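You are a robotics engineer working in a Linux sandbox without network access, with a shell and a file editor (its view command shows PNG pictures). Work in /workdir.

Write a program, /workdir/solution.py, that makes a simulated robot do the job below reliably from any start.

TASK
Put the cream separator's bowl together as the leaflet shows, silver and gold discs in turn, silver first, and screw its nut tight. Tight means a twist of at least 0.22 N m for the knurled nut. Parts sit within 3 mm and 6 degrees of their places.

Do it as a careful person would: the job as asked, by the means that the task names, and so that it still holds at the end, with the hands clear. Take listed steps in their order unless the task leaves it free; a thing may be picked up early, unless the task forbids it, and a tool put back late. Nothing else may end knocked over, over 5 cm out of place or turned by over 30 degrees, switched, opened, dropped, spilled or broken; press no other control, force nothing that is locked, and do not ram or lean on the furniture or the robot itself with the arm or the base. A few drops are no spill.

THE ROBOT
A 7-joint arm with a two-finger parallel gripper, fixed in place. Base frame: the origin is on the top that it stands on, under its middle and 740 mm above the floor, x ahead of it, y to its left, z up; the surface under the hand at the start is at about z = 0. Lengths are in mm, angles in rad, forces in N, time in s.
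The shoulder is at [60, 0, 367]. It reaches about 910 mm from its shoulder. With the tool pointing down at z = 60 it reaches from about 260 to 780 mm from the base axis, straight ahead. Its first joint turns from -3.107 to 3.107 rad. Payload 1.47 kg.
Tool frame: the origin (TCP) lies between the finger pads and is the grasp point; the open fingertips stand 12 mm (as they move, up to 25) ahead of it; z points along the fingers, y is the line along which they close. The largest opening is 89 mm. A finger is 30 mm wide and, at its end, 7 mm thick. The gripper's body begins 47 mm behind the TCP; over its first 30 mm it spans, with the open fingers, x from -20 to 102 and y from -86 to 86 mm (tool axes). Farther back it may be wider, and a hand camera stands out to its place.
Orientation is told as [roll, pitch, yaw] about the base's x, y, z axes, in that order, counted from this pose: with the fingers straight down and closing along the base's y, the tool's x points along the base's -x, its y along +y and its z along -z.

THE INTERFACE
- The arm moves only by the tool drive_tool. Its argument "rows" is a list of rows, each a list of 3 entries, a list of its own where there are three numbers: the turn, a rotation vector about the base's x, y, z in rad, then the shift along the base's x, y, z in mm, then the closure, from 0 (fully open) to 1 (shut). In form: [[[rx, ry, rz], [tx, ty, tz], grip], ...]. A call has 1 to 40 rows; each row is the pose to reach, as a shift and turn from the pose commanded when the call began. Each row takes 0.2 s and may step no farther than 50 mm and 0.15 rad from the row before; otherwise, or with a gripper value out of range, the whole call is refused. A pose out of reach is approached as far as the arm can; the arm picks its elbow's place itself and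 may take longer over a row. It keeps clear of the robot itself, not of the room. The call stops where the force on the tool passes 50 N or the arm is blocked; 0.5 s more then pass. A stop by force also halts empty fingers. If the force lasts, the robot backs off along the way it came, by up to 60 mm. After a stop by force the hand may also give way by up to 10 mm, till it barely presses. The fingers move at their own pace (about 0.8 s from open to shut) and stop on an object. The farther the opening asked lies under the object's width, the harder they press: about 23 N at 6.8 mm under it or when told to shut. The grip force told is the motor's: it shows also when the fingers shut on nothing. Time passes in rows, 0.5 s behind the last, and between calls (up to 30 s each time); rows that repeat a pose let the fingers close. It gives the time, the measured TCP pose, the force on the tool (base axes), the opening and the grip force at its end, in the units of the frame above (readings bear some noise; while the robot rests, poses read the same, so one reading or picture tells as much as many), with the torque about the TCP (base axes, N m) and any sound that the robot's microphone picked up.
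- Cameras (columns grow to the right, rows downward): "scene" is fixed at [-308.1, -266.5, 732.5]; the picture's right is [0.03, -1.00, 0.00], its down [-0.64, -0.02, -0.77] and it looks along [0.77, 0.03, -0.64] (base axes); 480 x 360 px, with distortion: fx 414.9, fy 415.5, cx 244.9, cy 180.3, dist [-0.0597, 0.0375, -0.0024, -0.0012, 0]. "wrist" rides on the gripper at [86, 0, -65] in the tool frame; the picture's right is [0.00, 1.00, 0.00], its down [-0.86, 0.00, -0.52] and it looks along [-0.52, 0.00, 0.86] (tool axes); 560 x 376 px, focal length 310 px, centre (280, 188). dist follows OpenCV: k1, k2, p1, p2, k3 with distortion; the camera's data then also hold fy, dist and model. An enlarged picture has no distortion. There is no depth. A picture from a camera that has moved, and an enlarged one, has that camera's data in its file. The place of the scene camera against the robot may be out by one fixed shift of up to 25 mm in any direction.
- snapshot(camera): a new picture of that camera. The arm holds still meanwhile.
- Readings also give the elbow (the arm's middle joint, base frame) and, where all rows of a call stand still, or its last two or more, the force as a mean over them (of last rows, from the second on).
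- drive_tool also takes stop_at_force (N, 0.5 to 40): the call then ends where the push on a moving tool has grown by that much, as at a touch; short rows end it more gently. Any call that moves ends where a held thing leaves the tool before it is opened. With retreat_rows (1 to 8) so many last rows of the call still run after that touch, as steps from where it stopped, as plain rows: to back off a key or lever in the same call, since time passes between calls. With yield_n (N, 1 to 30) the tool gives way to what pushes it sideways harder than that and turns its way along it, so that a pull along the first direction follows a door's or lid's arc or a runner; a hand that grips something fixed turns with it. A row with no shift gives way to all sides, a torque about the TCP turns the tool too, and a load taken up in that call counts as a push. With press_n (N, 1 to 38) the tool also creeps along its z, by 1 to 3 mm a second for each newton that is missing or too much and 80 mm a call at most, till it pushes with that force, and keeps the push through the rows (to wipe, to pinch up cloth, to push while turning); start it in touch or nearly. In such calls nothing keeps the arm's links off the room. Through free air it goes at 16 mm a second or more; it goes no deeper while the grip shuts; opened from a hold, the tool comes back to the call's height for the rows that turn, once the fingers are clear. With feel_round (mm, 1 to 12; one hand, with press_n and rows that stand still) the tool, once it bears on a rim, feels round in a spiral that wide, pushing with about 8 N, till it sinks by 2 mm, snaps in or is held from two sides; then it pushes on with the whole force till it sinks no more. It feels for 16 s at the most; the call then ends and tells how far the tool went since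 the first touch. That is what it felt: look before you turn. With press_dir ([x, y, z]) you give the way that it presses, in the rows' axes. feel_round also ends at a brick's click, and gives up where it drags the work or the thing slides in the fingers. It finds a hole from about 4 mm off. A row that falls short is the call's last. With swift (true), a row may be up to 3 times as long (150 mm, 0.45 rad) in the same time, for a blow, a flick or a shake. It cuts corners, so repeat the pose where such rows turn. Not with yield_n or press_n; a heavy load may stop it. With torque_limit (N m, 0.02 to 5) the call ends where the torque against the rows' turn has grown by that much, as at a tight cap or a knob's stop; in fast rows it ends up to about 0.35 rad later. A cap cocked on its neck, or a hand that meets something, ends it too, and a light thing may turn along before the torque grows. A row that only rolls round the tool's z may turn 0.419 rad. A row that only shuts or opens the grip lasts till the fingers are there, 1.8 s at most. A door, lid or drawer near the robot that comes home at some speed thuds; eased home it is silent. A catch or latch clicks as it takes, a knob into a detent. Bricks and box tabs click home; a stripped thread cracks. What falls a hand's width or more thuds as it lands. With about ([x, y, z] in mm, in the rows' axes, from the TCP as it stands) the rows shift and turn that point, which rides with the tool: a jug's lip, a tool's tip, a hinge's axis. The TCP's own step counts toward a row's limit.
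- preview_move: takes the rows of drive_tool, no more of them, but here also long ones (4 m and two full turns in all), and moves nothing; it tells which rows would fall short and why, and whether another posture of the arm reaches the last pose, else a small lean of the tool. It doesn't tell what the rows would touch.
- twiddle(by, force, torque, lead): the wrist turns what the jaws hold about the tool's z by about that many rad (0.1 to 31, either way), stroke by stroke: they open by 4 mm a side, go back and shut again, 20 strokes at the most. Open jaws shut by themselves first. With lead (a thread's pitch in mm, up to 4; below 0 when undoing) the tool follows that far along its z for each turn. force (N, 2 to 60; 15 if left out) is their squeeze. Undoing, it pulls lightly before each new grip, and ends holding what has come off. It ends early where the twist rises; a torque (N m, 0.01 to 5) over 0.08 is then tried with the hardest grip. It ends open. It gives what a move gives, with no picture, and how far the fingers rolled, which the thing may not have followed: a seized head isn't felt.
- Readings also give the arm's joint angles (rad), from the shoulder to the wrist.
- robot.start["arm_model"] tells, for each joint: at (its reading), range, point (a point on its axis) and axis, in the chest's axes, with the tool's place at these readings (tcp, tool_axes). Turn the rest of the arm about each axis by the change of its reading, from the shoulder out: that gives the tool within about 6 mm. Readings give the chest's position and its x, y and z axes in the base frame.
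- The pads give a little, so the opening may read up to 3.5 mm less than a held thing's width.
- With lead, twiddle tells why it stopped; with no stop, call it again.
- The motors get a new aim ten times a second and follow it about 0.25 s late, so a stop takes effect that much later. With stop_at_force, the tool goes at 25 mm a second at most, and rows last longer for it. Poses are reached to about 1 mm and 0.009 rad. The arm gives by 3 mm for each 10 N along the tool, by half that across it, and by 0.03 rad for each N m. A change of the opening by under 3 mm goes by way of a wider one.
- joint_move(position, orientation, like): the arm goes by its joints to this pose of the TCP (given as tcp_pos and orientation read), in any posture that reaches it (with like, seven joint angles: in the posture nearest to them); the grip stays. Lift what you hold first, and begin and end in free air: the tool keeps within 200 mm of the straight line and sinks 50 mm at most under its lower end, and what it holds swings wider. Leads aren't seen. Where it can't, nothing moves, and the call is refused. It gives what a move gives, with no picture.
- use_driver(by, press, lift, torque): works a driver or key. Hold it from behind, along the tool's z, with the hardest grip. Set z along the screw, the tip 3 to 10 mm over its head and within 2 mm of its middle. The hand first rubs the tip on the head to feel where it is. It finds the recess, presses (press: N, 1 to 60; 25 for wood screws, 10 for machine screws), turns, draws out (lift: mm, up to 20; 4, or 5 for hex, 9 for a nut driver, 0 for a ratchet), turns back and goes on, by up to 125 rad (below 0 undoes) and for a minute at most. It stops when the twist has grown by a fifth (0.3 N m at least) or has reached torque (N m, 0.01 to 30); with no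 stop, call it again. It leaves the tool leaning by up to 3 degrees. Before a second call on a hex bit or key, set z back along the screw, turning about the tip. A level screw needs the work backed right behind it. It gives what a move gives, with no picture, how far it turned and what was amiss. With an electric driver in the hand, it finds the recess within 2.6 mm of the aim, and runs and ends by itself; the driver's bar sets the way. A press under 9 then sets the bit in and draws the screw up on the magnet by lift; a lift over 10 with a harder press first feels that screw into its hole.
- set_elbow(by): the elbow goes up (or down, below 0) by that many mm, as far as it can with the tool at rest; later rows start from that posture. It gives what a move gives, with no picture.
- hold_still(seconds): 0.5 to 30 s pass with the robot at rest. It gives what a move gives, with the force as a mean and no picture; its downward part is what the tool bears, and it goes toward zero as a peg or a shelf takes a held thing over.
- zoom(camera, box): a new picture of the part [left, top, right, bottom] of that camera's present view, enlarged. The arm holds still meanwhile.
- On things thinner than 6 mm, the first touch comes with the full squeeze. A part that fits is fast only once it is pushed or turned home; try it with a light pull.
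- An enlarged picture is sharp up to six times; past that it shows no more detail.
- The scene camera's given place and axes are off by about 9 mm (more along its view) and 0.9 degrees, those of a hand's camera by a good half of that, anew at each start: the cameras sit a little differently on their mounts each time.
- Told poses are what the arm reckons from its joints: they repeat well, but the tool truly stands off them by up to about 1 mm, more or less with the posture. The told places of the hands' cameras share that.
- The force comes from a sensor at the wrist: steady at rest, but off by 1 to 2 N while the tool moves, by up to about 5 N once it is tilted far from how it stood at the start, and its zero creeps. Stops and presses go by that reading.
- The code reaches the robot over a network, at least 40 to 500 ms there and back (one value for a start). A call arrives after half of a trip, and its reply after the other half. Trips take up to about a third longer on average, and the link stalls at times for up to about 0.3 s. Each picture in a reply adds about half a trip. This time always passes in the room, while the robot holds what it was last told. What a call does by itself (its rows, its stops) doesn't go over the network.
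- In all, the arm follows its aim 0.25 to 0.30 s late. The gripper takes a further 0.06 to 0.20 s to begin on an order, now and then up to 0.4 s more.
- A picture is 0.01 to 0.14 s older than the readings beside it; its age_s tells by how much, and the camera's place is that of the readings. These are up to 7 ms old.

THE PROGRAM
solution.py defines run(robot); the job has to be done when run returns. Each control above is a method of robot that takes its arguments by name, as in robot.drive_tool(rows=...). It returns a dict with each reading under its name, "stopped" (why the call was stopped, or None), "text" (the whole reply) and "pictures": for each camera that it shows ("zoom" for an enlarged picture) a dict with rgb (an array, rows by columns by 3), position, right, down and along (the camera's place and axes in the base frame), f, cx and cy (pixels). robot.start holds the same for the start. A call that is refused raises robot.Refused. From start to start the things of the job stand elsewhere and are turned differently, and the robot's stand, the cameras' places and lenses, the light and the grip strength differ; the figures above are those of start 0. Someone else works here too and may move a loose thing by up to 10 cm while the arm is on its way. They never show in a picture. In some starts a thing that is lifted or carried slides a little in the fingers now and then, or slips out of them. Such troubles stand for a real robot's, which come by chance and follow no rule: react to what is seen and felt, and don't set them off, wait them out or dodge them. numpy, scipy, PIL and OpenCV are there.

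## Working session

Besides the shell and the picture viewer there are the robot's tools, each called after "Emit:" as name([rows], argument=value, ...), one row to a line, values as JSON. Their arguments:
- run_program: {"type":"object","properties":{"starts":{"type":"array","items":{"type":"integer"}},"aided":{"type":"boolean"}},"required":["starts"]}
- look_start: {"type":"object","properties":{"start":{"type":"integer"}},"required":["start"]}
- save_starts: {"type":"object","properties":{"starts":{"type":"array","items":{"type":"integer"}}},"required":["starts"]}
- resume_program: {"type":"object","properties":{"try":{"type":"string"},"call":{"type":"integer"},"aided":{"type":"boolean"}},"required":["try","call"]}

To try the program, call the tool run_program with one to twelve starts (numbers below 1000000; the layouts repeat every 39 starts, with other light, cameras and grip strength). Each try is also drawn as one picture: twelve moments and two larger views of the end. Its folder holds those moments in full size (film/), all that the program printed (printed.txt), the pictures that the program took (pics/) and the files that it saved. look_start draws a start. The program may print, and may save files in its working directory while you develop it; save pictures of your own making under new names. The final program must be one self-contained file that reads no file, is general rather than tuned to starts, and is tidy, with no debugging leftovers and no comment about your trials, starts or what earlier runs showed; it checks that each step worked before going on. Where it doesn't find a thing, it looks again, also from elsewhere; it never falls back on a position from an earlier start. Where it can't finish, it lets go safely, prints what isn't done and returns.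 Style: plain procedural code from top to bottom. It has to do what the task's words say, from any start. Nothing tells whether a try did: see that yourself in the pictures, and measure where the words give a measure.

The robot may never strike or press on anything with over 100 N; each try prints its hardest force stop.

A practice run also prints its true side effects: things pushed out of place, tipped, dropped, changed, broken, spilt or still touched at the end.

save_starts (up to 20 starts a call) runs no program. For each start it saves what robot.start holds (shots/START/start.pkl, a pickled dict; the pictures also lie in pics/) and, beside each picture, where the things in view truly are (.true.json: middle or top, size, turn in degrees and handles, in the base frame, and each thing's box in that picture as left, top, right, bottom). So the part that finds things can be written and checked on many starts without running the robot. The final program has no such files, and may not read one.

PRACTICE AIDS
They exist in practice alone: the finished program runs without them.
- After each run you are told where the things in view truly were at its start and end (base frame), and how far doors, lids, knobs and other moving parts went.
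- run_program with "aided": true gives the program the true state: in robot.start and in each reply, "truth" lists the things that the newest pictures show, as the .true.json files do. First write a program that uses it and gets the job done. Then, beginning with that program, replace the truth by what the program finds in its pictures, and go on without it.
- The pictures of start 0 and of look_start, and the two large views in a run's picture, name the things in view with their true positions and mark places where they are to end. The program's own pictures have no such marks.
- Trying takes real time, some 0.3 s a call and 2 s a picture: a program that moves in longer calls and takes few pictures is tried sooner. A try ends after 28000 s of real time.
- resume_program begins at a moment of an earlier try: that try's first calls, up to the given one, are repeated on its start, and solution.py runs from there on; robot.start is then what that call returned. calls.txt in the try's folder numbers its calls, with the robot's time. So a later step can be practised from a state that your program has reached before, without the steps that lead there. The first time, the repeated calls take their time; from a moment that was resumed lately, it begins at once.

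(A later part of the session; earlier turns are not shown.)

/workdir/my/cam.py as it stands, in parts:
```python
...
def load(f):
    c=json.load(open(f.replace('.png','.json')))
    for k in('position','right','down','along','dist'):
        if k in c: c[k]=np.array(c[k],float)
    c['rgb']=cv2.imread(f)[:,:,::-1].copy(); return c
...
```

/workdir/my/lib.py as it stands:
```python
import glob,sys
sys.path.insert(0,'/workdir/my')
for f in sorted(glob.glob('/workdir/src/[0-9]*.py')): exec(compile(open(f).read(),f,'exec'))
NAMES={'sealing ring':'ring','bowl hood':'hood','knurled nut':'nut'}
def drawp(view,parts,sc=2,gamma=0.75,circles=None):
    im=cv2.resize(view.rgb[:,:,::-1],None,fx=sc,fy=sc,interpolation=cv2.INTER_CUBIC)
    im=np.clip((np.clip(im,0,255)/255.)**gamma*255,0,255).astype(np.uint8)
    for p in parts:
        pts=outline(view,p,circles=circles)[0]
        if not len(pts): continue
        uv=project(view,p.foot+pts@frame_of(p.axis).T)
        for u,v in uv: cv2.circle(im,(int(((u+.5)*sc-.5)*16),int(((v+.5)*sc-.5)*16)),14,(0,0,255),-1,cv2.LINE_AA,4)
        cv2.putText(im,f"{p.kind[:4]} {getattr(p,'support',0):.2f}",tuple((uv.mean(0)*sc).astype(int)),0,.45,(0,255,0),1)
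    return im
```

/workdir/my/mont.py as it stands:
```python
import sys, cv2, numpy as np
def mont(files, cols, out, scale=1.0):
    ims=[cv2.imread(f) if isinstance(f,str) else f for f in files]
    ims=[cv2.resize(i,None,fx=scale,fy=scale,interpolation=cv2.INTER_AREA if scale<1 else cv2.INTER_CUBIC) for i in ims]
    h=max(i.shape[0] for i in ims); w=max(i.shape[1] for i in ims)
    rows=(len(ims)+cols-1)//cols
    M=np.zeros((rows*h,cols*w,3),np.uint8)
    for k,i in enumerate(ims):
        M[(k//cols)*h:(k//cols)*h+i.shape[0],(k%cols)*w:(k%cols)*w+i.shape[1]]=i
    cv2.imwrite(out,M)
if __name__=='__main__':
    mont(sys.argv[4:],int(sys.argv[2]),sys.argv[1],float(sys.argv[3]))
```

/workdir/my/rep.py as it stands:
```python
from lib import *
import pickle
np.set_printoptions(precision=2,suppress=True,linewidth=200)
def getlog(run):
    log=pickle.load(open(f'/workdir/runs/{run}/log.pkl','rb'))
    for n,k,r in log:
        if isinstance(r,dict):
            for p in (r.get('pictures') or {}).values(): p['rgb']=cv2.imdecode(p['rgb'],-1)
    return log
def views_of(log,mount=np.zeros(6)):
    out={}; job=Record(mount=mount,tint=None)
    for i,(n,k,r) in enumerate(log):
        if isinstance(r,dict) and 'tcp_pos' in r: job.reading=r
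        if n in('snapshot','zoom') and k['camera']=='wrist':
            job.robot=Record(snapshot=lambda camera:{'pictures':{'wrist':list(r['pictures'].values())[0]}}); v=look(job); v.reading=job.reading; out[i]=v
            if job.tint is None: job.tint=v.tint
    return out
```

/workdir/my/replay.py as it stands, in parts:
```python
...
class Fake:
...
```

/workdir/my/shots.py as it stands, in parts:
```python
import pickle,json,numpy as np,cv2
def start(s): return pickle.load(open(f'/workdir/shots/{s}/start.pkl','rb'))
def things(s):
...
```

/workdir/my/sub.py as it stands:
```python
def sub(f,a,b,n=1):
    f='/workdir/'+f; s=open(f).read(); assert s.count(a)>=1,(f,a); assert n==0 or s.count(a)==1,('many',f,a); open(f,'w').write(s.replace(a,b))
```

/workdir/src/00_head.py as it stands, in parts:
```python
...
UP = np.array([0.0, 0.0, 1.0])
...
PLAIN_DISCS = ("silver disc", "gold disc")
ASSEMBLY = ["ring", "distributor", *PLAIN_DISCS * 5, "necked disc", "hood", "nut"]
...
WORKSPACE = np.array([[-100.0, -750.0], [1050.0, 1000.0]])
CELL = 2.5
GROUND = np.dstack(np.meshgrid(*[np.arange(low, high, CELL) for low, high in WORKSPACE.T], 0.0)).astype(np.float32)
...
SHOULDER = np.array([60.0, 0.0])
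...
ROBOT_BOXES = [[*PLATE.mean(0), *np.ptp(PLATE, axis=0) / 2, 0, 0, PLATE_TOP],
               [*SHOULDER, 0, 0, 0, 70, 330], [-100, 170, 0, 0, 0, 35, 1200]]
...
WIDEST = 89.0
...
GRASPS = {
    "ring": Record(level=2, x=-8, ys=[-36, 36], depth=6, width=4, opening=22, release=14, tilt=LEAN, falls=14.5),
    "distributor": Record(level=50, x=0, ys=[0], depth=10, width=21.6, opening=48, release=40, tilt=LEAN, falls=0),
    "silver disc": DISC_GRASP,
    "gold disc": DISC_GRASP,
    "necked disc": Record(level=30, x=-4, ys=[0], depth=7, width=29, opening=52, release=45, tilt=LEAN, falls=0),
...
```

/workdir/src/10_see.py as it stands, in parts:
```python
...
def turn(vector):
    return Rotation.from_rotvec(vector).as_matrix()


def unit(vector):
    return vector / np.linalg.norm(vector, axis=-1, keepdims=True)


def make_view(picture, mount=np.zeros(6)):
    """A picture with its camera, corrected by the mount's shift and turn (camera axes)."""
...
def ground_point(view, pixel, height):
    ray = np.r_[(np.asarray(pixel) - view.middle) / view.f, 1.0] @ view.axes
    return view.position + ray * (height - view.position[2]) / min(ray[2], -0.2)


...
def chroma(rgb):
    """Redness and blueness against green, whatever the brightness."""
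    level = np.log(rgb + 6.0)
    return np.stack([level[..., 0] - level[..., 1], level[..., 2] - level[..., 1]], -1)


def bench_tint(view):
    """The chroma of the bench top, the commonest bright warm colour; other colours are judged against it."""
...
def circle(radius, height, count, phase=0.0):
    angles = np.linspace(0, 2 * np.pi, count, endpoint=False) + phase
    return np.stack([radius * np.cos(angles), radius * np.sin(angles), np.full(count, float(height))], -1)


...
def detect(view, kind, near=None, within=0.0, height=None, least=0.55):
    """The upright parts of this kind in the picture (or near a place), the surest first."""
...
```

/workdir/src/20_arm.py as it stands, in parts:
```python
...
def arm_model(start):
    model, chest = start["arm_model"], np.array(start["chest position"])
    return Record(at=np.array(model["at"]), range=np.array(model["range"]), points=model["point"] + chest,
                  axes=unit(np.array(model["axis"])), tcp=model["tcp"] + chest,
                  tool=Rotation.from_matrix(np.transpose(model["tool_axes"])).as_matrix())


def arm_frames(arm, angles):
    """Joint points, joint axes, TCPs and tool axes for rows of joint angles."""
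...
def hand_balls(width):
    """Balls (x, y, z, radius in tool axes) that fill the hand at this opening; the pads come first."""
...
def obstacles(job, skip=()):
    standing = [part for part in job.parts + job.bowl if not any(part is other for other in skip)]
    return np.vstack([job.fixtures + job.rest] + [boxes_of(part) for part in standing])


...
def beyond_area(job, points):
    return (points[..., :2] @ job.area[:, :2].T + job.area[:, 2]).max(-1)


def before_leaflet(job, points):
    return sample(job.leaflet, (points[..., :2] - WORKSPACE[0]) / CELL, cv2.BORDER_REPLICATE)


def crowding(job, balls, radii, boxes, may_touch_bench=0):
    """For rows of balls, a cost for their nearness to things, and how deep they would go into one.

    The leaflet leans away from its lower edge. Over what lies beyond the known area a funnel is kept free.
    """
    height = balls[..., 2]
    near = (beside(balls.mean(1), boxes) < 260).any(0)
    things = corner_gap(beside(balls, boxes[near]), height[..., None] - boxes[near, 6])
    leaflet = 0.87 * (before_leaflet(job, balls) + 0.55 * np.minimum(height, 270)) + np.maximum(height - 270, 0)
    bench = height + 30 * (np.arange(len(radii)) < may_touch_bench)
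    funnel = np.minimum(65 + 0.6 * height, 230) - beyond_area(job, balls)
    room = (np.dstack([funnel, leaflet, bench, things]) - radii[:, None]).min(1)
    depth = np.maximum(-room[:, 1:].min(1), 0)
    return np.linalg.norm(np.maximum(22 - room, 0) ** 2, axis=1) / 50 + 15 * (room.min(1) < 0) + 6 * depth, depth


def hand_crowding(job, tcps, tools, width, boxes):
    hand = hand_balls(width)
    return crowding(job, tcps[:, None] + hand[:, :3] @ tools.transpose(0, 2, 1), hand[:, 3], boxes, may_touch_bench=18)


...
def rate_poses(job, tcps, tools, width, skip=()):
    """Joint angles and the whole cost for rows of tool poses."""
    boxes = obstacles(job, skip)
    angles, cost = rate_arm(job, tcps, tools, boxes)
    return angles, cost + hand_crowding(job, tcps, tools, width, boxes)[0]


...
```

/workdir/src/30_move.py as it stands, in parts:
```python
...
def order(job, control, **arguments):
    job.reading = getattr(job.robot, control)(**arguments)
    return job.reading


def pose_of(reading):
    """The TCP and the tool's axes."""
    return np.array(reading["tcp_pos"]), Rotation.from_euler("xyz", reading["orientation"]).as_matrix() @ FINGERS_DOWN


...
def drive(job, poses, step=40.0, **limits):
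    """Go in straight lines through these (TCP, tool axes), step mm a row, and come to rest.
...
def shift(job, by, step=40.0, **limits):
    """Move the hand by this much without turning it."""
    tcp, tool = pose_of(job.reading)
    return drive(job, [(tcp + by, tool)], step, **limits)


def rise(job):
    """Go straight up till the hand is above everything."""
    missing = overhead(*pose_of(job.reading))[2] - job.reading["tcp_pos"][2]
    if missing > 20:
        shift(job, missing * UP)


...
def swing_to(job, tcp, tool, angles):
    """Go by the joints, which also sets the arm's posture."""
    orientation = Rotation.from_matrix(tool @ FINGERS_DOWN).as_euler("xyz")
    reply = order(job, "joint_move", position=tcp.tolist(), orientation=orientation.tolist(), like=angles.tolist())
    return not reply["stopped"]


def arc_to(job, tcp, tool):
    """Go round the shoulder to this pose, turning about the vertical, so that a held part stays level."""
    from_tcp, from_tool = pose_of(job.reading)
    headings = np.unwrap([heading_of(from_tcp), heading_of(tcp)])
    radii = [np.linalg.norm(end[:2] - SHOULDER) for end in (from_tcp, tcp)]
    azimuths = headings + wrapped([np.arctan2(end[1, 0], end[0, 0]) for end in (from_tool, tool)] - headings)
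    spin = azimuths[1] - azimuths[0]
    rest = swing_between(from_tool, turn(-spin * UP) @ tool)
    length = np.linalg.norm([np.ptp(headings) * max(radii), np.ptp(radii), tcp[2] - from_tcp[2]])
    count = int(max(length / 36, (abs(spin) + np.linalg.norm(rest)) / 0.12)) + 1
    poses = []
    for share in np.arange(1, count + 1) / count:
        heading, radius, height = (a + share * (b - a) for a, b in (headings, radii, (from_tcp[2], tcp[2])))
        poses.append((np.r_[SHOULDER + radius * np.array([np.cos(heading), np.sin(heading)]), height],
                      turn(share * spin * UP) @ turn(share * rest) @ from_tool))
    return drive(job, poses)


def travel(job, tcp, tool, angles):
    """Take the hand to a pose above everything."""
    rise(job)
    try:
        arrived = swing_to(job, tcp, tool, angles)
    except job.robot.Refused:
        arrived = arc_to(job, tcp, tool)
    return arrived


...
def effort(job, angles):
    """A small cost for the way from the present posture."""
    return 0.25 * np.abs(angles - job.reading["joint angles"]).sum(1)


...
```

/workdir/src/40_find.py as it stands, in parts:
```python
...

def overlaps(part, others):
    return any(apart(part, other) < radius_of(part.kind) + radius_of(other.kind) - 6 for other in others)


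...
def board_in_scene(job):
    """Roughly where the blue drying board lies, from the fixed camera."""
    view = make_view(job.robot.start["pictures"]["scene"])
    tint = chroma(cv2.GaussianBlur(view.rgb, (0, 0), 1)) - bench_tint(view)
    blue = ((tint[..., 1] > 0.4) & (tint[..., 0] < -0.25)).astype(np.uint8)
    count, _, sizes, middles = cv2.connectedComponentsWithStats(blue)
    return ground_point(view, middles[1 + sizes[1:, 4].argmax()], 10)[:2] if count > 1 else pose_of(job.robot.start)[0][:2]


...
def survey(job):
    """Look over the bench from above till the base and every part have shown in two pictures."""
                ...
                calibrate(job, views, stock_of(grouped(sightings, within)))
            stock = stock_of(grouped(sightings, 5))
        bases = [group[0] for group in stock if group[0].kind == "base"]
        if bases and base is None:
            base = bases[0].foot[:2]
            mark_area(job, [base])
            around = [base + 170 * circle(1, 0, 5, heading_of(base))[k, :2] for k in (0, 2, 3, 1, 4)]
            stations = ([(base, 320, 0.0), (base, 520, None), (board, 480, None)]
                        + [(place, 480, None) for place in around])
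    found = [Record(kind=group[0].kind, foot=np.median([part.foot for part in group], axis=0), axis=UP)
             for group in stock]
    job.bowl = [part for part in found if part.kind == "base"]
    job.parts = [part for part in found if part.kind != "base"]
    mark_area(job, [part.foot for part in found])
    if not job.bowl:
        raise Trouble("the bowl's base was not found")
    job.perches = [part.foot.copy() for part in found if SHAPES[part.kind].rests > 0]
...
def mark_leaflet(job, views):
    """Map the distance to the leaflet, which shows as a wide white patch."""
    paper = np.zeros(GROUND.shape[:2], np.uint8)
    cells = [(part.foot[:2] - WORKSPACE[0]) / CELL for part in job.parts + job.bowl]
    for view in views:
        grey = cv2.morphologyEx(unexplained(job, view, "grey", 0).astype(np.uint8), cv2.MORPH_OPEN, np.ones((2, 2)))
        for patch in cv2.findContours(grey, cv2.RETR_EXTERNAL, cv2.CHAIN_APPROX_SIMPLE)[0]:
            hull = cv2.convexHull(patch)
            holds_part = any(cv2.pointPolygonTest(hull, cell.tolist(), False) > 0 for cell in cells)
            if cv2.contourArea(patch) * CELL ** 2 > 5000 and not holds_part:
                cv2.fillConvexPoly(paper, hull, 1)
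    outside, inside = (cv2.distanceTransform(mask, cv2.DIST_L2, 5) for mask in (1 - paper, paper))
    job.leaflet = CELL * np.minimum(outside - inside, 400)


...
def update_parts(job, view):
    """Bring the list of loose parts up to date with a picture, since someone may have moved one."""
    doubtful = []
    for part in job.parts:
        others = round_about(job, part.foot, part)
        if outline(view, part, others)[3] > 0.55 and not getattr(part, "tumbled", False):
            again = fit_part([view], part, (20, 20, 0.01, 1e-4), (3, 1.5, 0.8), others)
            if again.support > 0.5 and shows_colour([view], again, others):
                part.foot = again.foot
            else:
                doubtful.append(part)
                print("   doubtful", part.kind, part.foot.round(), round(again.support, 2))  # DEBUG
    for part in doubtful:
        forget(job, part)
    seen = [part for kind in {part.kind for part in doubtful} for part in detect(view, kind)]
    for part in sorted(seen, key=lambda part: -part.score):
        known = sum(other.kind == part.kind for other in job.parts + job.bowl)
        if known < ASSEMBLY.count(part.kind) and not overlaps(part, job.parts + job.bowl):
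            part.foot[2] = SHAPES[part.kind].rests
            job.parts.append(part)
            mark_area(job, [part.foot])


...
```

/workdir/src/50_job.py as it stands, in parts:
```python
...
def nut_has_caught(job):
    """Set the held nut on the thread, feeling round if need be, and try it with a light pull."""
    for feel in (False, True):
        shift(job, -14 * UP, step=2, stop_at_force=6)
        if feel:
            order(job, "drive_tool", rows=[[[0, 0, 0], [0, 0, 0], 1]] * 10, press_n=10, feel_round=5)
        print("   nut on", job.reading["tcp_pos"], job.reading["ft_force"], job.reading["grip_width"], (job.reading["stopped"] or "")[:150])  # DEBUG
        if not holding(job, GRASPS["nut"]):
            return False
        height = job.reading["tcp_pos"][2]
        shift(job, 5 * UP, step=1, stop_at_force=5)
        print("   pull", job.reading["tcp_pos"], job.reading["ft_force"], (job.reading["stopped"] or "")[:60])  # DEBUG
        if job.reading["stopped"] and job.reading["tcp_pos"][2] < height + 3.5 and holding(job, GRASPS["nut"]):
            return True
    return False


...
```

View /tmp/a.png

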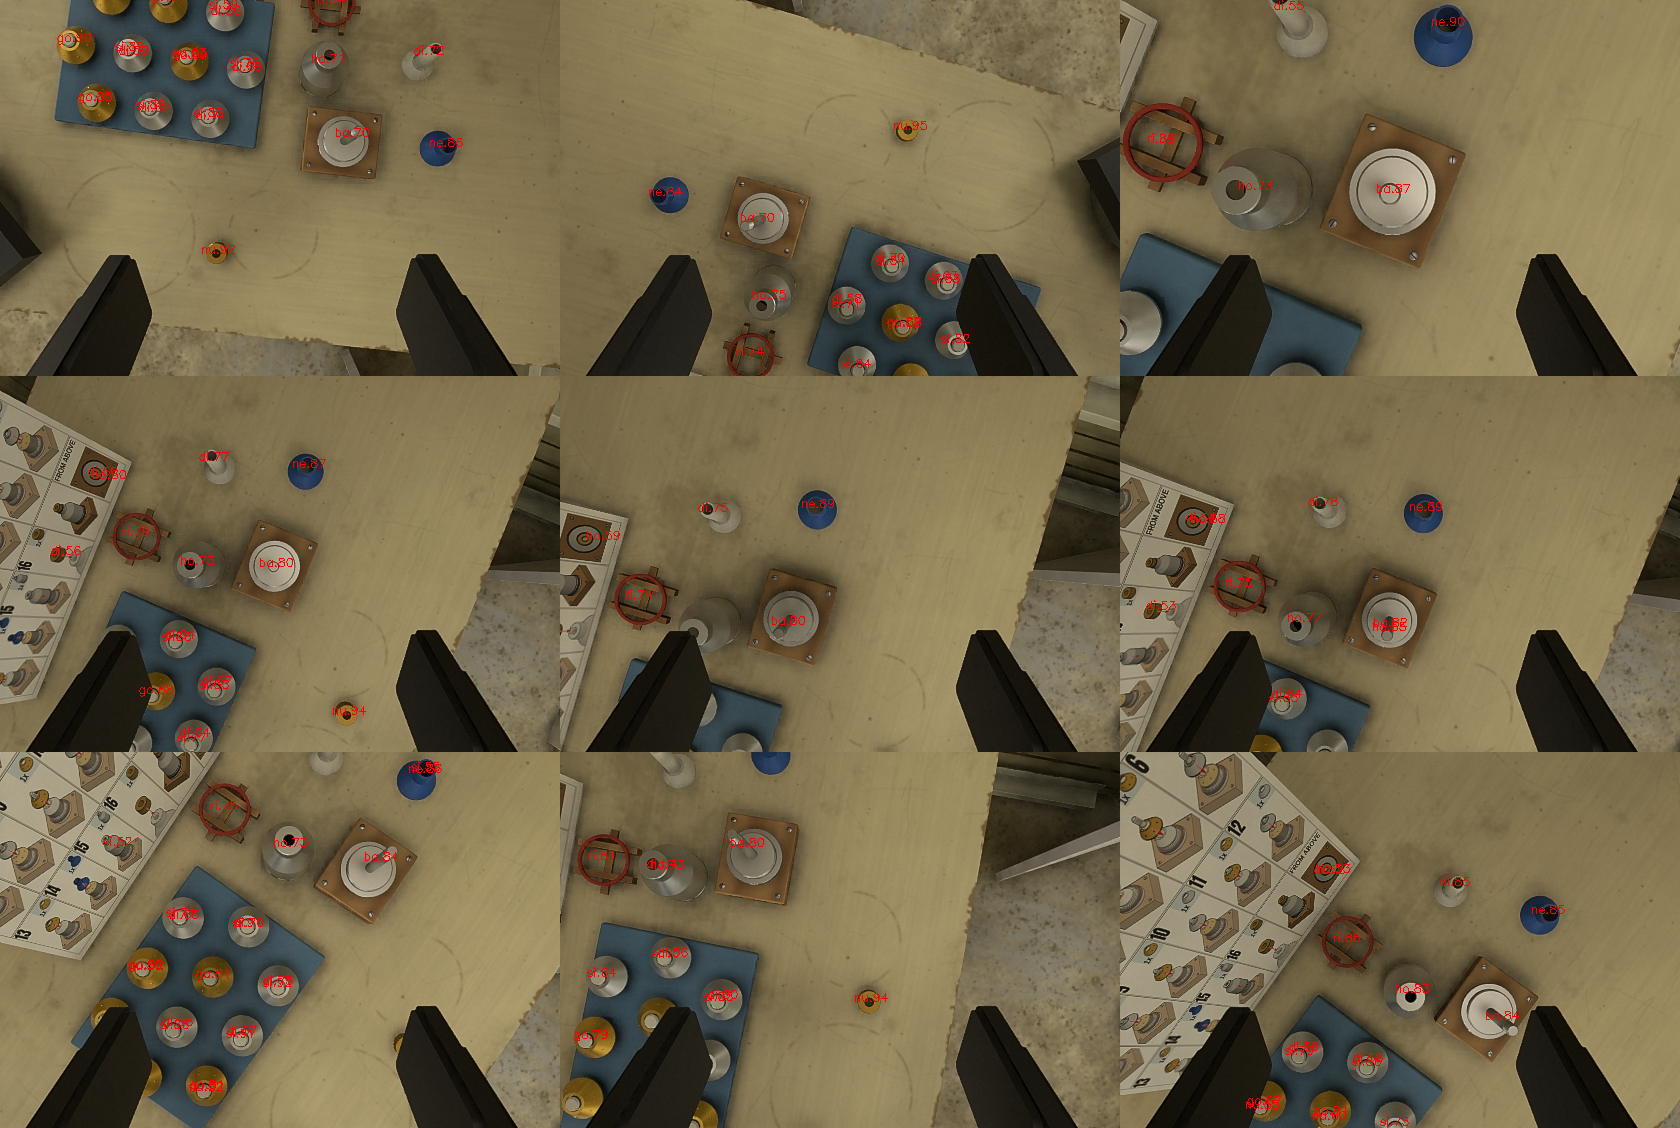

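```bash
cd /workdir/my; cat > t4.py <<'E'
from rep import *
import json,os
from mont import mont
ims=[]
for s in sorted(os.listdir('/workdir/shots'),key=int):
    st=pickle.load(open(f'/workdir/shots/{s}/start.pkl','rb'))
    tr=[json.load(open(f)) for f in glob.glob(f'/workdir/shots/{s}/**/*.true.json',recursive=True)]
    th=[t for T in tr for t in (T if isinstance(T,list) else T.get('things',T))]
    b=[t['centre'] for t in th if t['name']=='drying board']
    d=[t['centre'] for t in th if t['name'] in PLAIN_DISCS]
    e=board_in_scene(Record(robot=Record(start=st)))
    ref=b[0] if b else (np.mean(d,0) if d else None)
    err=np.linalg.norm(e-ref[:2]) if ref is not None else -1
    if err>70 or err<0:
        print(s,e,ref,round(err)); im=np.asarray(st['pictures']['scene']['rgb'])[:,:,2::-1].copy(); cv2.putText(im,s,(5,20),0,.7,(0,0,255),2); ims.append(im)
print(len(os.listdir('/workdir/shots')))
mont(ims[:6],3,'/tmp/a.png')
E
python3 t4.py
```

```text
5 [ 481.19 -192.34] [450.0, -95.0, 22.0] 102
6 [ 701.81 -422.63] [446.0, 7.0, 22.0] 500
9 [366.95 -27.8 ] [322.0, 45.0, 22.0] 86
17 [737.03 128.79] [305.2 174.   32. ] 434
20 [ 428.09 -170.64] [395.0, -100.0, 22.0] 78
26 [ 446.96 -148.15] [417.0, -83.0, 22.0] 72
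39
```

View /tmp/a.png

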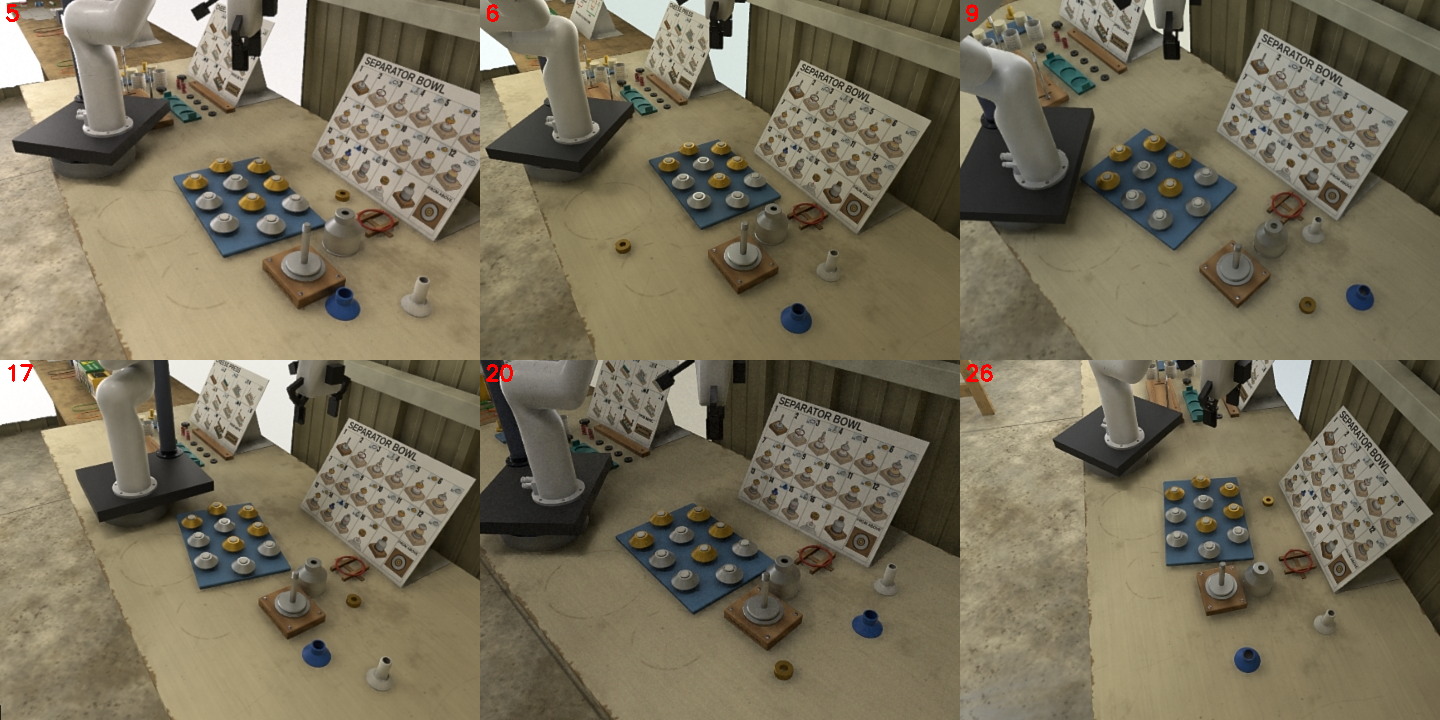

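```bash
cd /workdir/my; python3 - <<'E'
from rep import *
import json,os
for thr in (0.4,0.5,0.6):
  out=[]
  for s in sorted(os.listdir('/workdir/shots'),key=int):
    st=pickle.load(open(f'/workdir/shots/{s}/start.pkl','rb'))
    tr=[json.load(open(f)) for f in glob.glob(f'/workdir/shots/{s}/**/*.true.json',recursive=True)]
    th=[t for T in tr for t in (T if isinstance(T,list) else T.get('things',T))]
    d=np.mean([t['centre'] for t in th if t['name'] in PLAIN_DISCS],0)
    view=make_view(st['pictures']['scene'])
    tint = chroma(cv2.GaussianBlur(view.rgb, (0, 0), 1)) - bench_tint(view)
    blue=((tint[...,1]-tint[...,0]>thr)&(tint[...,0]<-0.12)).astype(np.uint8)
    count, _, sizes, middles = cv2.connectedComponentsWithStats(blue)
    o=np.argsort(-sizes[1:,4])+1
    e=ground_point(view,middles[o[0]],10)[:2]
    out.append((round(np.linalg.norm(e-d[:2])),round(sizes[o[0],4]/sizes[o[1],4],1)))
  out=np.array(out); print(thr,np.sort(out[:,0])[-6:],np.sort(out[:,1])[:8])
E
```

```text
0.4 [59. 59. 60. 68. 73. 99.] [1.7 2.6 3.3 4.6 4.6 5.8 5.8 6.1]
0.5 [ 60.  61.  62.  71.  80. 104.] [4.3 4.5 4.6 5.2 5.4 5.8 6.  6.5]
0.6 [ 61.  62.  64.  81.  90. 118.] [3.7 4.1 4.3 4.6 4.6 5.7 6.2 6.4]
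```

```bash
cd /workdir/my; python3 - <<'E'
from sub import sub
sub('src/40_find.py','''((tint[..., 1] > 0.4) & (tint[..., 0] < -0.25))''','''((tint[..., 1] - tint[..., 0] > 0.5) & (tint[..., 0] < -0.12))''')
sub('src/40_find.py','''                        + [(place, 480, None) for place in around])''','''                        + [(place, 480, None) for place in around] + [(board, 520, 0.0)])''')
sub('src/40_find.py','''    seen = [part for kind in {part.kind for part in doubtful} for part in detect(view, kind)]
    for part in sorted(seen, key=lambda part: -part.score):
        known = sum(other.kind == part.kind for other in job.parts + job.bowl)
        if known < ASSEMBLY.count(part.kind) and not overlaps(part, job.parts + job.bowl):
''','''    seen = [part for kind in GRASPS if is_missing(job, kind) for part in detect(view, kind)]
    for part in sorted(seen, key=lambda part: -part.score):
        if (is_missing(job, part.kind) and not overlaps(part, job.parts + job.bowl)
                and before_leaflet(job, part.foot[None])[0] > 0):
            print("   found", part.kind, part.foot.round(), round(part.score, 2))  # DEBUG
''')
sub('src/40_find.py','''def overlaps(part, others):''','''def is_missing(job, kind):
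    return sum(part.kind == kind for part in job.parts + job.bowl) < ASSEMBLY.count(kind)


def overlaps(part, others):''')
sub('src/30_move.py','''    """Go round the shoulder to this pose, turning about the vertical, so that a held part stays level."""''',
'''    """Go to this pose, keeping off the shoulder and turning about the vertical, so that a held part stays level."""''')
sub('src/30_move.py','''        heading, radius, height = (a + share * (b - a) for a, b in (headings, radii, (from_tcp[2], tcp[2])))
        poses.append((np.r_[SHOULDER + radius * np.array([np.cos(heading), np.sin(heading)]), height],
                      turn(share * spin * UP) @ turn(share * rest) @ from_tool))
    return drive(job, poses)


def travel(job, tcp, tool, angles):
    """Take the hand to a pose above everything."""
    rise(job)
    try:
        arrived = swing_to(job, tcp, tool, angles)
    except job.robot.Refused:
        arrived = arc_to(job, tcp, tool)
    return arrived
''','''        point = from_tcp + share * (tcp - from_tcp)
        outward = point[:2] - SHOULDER
        point[:2] = SHOULDER + unit(outward) * max(np.linalg.norm(outward), min(*radii, 330))
        poses.append((point, turn(share * spin * UP) @ turn(share * rest) @ from_tool))
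    return drive(job, poses)


def way_costs(job, starts, ends):
    """How crowded the hand gets at worst on each way by the joints from one posture to another."""
    _, _, tcps, tools = arm_frames(job.arm, np.linspace(starts, ends, 15).reshape(-1, 7))
    return hand_crowding(job, tcps, tools, WIDEST, obstacles(job))[0].reshape(15, -1).max(0)


def detour(job, angles):
    """A stop halfway, drawn in or raised, if the direct way to this posture would come near something."""
    here = np.array(job.reading["joint angles"])
    _, _, (tcp,), (tool,) = arm_frames(job.arm, (here + angles)[None] / 2)
    outward = np.r_[unit(tcp[:2] - SHOULDER), 0]
    tcps = np.array([tcp + out * outward + up * UP for out in (-240, -160, -80, 0, 80) for up in (0, 70, 140)])
    stops, costs = rate_poses(job, tcps, np.tile(tool, (len(tcps), 1, 1)), WIDEST)
    costs += np.maximum(way_costs(job, here, stops), way_costs(job, stops, angles)) + effort(job, stops)
    best = np.argmin(costs)
    if costs[best] + 3 < way_costs(job, here, angles)[0]:
        print("   detour", tcps[best].round(), costs[best].round(1), way_costs(job, here, angles).round(1))  # DEBUG
    return [(tcps[best], tool, stops[best])] if costs[best] + 3 < way_costs(job, here, angles)[0] else []


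def travel(job, tcp, tool, angles):
    """Take the hand to a pose above everything. Tells whether it got there."""
    rise(job)
    try:
        return all(swing_to(job, *stop) for stop in detour(job, angles) + [(tcp, tool, angles)])
    except job.robot.Refused:
        return arc_to(job, tcp, tool)
''')
sub('src/30_move.py','''    length = np.linalg.norm([np.ptp(headings) * max(radii), np.ptp(radii), tcp[2] - from_tcp[2]])
    count = int(max(length / 36, ''','''    count = int(max(np.linalg.norm(tcp - from_tcp) / 36, ''')
sub('src/50_job.py','''    """Set the held nut on the thread, feeling round if need be, and try it with a light pull."""''','''    """Set the held nut on the thread, feeling round and turning it if need be, and try it with a light pull."""''')
sub('src/50_job.py','''press_n=10, feel_round=5)
''','''press_n=10, feel_round=5)
            order(job, "drive_tool", rows=[[[0, 0, -0.1 * k], [0, 0, 0], 1] for k in range(1, 9)], press_n=6, torque_limit=0.2)
''')
sub('src/50_job.py','''shift(job, 5 * UP, step=1, stop_at_force=5)''','''shift(job, (5 + 5 * feel) * UP, step=1, stop_at_force=5)''')
E
cat > t5.py <<'E'
from replay import *
import lib,time
log=getlog('014_start24'); f=Fake(log)
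job = Record(robot=f, reading=f.start, opening=WIDEST, arm=arm_model(f.start), mount=np.zeros(6),tint=None, parts=[], bowl=[], places=[], pegs=[], fixtures=list(ROBOT_BOXES), rest=[],leaflet=np.full(GROUND.shape[:2], 400, np.float32), tight=False)
lib.survey(job)
for i,(n,k,r) in enumerate(log):
    if n=='joint_move' and i>f.i:
        job.reading=[x[2] for x in log[:i] if 'tcp_pos' in x[2]][-1]
        t=time.time(); d=detour(job,np.array(k['like'])); print(i,way_costs(job,np.array(job.reading['joint angles']),np.array(k['like'])).round(1),len(d),round(time.time()-t,2),end='; ')
E
python3 t5.py
```

```text
13 [0.] 0 0.09; 16 [0.] 0 0.09; 33 [0.] 0 0.1; 51 [0.] 0 0.13; 70 [0.] 0 0.12; 89 [0.] 0 0.11; 108 [0.] 0 0.12; 127 [0.] 0 0.11; 146 [0.] 0 0.11; 165 [0.] 0 0.11; 184 [0.] 0 0.11; 203 [0.] 0 0.12; 222 [0.] 0 0.11; 241 [0.] 0 0.09; 260 [0.] 0 0.1; 278 [0.] 0 0.11; 288 [0.1] 0 0.07; 295 [0.] 0 0.05; 297 [0.] 0 0.05; 299 [0.] 0 0.04; 301 [0.] 0 0.05; 
```

```bash
cd /workdir/my; cat >> t5.py <<'E'
from mont import mont
r=log[288][2]; tcp,tool=pose_of(r); print('\n',tcp,tool.round(2),before_leaflet(job,tcp[None]),beyond_area(job,tcp))
hb=hand_balls(34); P=tcp+hb[:,:3]@tool.T; print(np.c_[P,hb[:,3],before_leaflet(job,P),beyond_area(job,P)][[0,1,-6,-5,-4,-3,-2,-1]].round())
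im=np.zeros(job.leaflet.shape+(3,),np.uint8); im[job.leaflet<0]=255; im[abs(beyond_area(job,GROUND))<1.5]=(255,0,255)
for p in job.parts+job.bowl: cv2.circle(im,tuple(((p.foot[:2]-WORKSPACE[0])/CELL).astype(int)),8,(0,255,0),1)
cv2.circle(im,tuple(((tcp[:2]-WORKSPACE[0])/CELL).astype(int)),4,(0,0,255),-1)
mont([im[::-1][150:550],np.asarray(log[289][2]['pictures']['wrist']['rgb'])[:,:,2::-1],np.asarray(log[0][2]['pictures']['scene']['rgb'])[:,:,2::-1]],3,'/tmp/a.png')
E
python3 t5.py | tail -14
```

```text
13 [0.] 0 0.1; 16 [0.] 0 0.09; 33 [0.] 0 0.1; 51 [0.] 0 0.12; 70 [0.] 0 0.11; 89 [0.] 0 0.13; 108 [0.] 0 0.13; 127 [0.] 0 0.12; 146 [0.] 0 0.13; 165 [0.] 0 0.12; 184 [0.] 0 0.12; 203 [0.] 0 0.12; 222 [0.] 0 0.12; 241 [0.] 0 0.09; 260 [0.] 0 0.13; 278 [0.] 0 0.12; 288 [0.1] 0 0.08; 295 [0.] 0 0.06; 297 [0.] 0 0.05; 299 [0.] 0 0.05; 301 [0.] 0 0.04; 
 [739.8  59.4 268.3] [[ 0.6  -0.79  0.13]
 [-0.77 -0.61 -0.17]
 [ 0.22  0.   -0.98]] [-84.35] 93.51902253887226
[[720.  52. 247.   4. -75.  81.]
 [752.  77. 247.   4. -80.  93.]
 [732.  69. 337.  24. -72.  82.]
 [704. 106. 359.  25. -27.  37.]
 [784.   2. 362.  26. -44. 163.]
 [764.  29. 381.  15. -75. 130.]
 [720.  85. 415.  46. -53.  63.]
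 [714.  94. 464.  50. -42.  52.]]
```

View /tmp/a.png

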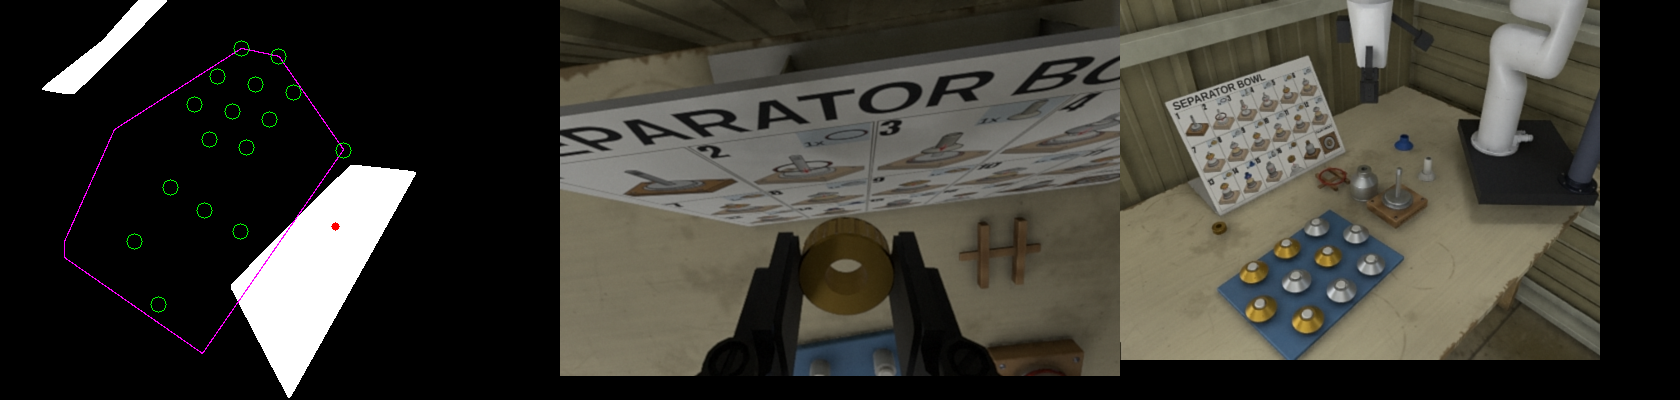

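```bash
cd /workdir/my; python3 - <<'E'
from sub import sub
sub('src/40_find.py','''    """Map the distance to the leaflet, which shows as a wide white patch."""''','''    """Map the distance to the leaflet, which shows as a wide white patch, and to all that lies behind it."""''')
sub('src/40_find.py','''                cv2.fillConvexPoly(paper, hull, 1)
''','''                behind = hull + (200 * unit(hull - cells[-1])).astype(hull.dtype)
                cv2.fillConvexPoly(paper, cv2.convexHull(np.vstack([hull, behind])), 1)
''')
sub('src/20_arm.py','''    leaflet = 0.87 * (before_leaflet(job, balls) + 0.55 * np.minimum(height, 270)) + np.maximum(height - 270, 0)
''','''    leaflet = 0.87 * (before_leaflet(job, balls) + 0.55 * np.minimum(height, 240))
''')
sub('src/20_arm.py','0.6 * height, 230)','0.6 * height, 200)')
sub('src/20_arm.py','''The leaflet leans away from its lower edge. Over''','''The leaflet leans from its lower edge toward a wall. Over''')
E
python3 t5.py | head -3; python3 t.py
```

```text
13 [0.] 0 0.1; 16 [0.] 0 0.1; 33 [0.] 0 0.11; 51 [0.] 0 0.11; 70 [0.] 0 0.11; 89 [0.] 0 0.12; 108 [0.] 0 0.12; 127 [0.] 0 0.13; 146 [0.] 0 0.13; 165 [0.] 0 0.13; 184 [0.] 0 0.13; 203 [0.] 0 0.12; 222 [0.] 0 0.12; 241 [0.] 0 0.1; 260 [0.] 0 0.11; 278 [0.] 0 0.12;    detour [435. -55. 413.] 4.5 [733.]
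288 [733.] 1 0.07; 295 [0.] 0 0.05; 297 [0.] 0 0.05; 299 [0.] 0 0.04; 301 [0.] 0 0.04; 
 [739.8  59.4 268.3] [[ 0.6  -0.79  0.13]
   detour [ 252. -310.  386.] 4.6 [8.6]Traceback (most recent call last):
  File "/workdir/my/t.py", line 14, in <module>
    lib.look_down=look_down2; lib.survey(job); lib.look_down=ld
                              ~~~~~~~~~~^^^^^
  File "/workdir/src/40_find.py", line 98, in survey
    views.append(look_down(job, *stations.pop(0)))
                 ~~~~~~~~~^^^^^^^^^^^^^^^^^^^^^^^
  File "/workdir/my/t.py", line 12, in look_down2
    else: v=ld(job,place,h,side)
            ~~^^^^^^^^^^^^^^^^^^
  File "/workdir/src/30_move.py", line 173, in look_down
    aim_camera(job, point, height, CAMERA_DOWN, side)
    ~~~~~~~~~~^^^^^^^^^^^^^^^^^^^^^^^^^^^^^^^^^^^^^^^
  File "/workdir/src/30_move.py", line 166, in aim_camera
    travel(job, tcps[best], tools[best], angles[best])
    ~~~~~~^^^^^^^^^^^^^^^^^^^^^^^^^^^^^^^^^^^^^^^^^^^^
  File "/workdir/src/30_move.py", line 114, in travel
    return all(swing_to(job, *stop) for stop in detour(job, angles) + [(tcp, tool, angles)])
  File "/workdir/src/30_move.py", line 114, in <genexpr>
    return all(swing_to(job, *stop) for stop in detour(job, angles) + [(tcp, tool, angles)])
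               ~~~~~~~~^^^^^^^^^^^^
  File "/workdir/src/30_move.py", line 68, in swing_to
    reply = order(job, "joint_move", position=tcp.tolist(), orientation=orientation.tolist(), like=angles.tolist())
  File "/workdir/src/30_move.py", line 10, in order
    job.reading = getattr(job.robot, control)(**arguments)
                  ~~~~~~~~~~~~~~~~~~~~~~~~~~~^^^^^^^^^^^^^
  File "/workdir/my/replay.py", line 12, in call
    if s.i>=len(s.log) or s.log[s.i][0]!=name: raise End(f'{s.i} {name}')
                                               ^^^^^^^^^^^^^^^^^^^^^^^^^^
replay.End: 2 joint_move
```

View /tmp/a.png

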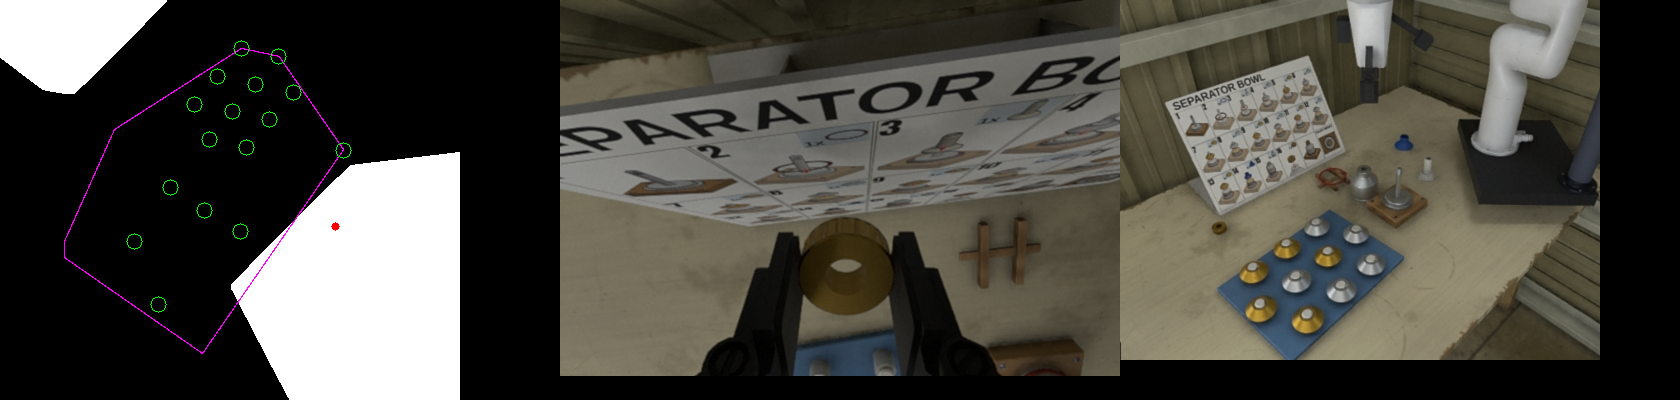

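```bash
cd /workdir; cat > my/exp_slip.py <<'E'


import sys as _sys
_order, _take_hold = order, take_hold
_S = Record(rng=None, armed=None, done={}, held=None)
_P = {"ring": .7, "distributor": .7, "silver disc": .2, "gold disc": .2, "necked disc": .7, "hood": .7, "nut": .7}
def take_hold(job, part):
    if _S.rng is None: _S.rng = np.random.default_rng(int(abs(job.robot.start["pictures"]["wrist"]["rgb"].astype(int).sum())))
    held = _take_hold(job, part); _S.armed = None; _S.held = held
    key = (part.kind, len(job.bowl))
    if held is not None and key not in _S.done:
        _S.done[key] = 1
        if _S.rng.random() < _P[part.kind]: _S.armed = _S.rng.choice(["lift", "arc_to"])
    return held
def order(job, control, **k):
    if _S.armed and control == "drive_tool" and "stop_at_force" not in k and _sys._getframe(2).f_code.co_name == _S.armed and len(k["rows"]) > 2:
        rows = [list(r) for r in k["rows"]]; j = _S.rng.integers(0, max(len(rows) - 3, 1))
        for r in rows[j:]: r[2] = 1 - min(_S.held.grasp.width + 14, 89) / 89
        print("DROP", _S.held.kind, _S.armed, j, len(rows)); _S.armed = None
        _order(job, control, rows=rows + rows[-1:] * 2)
        return _order(job, control, rows=[[[0, 0, 0], [0, 0, 0], 1]] * 6)
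    return _order(job, control, **k)
E
cat > mkx.sh <<'E'
cd /workdir; cat src/[0-9]*.py my/exp_$1.py my/dev.py > solution.py; python3 -m py_compile solution.py
E
sh mkx.sh slip
```

```text
(no output)
```

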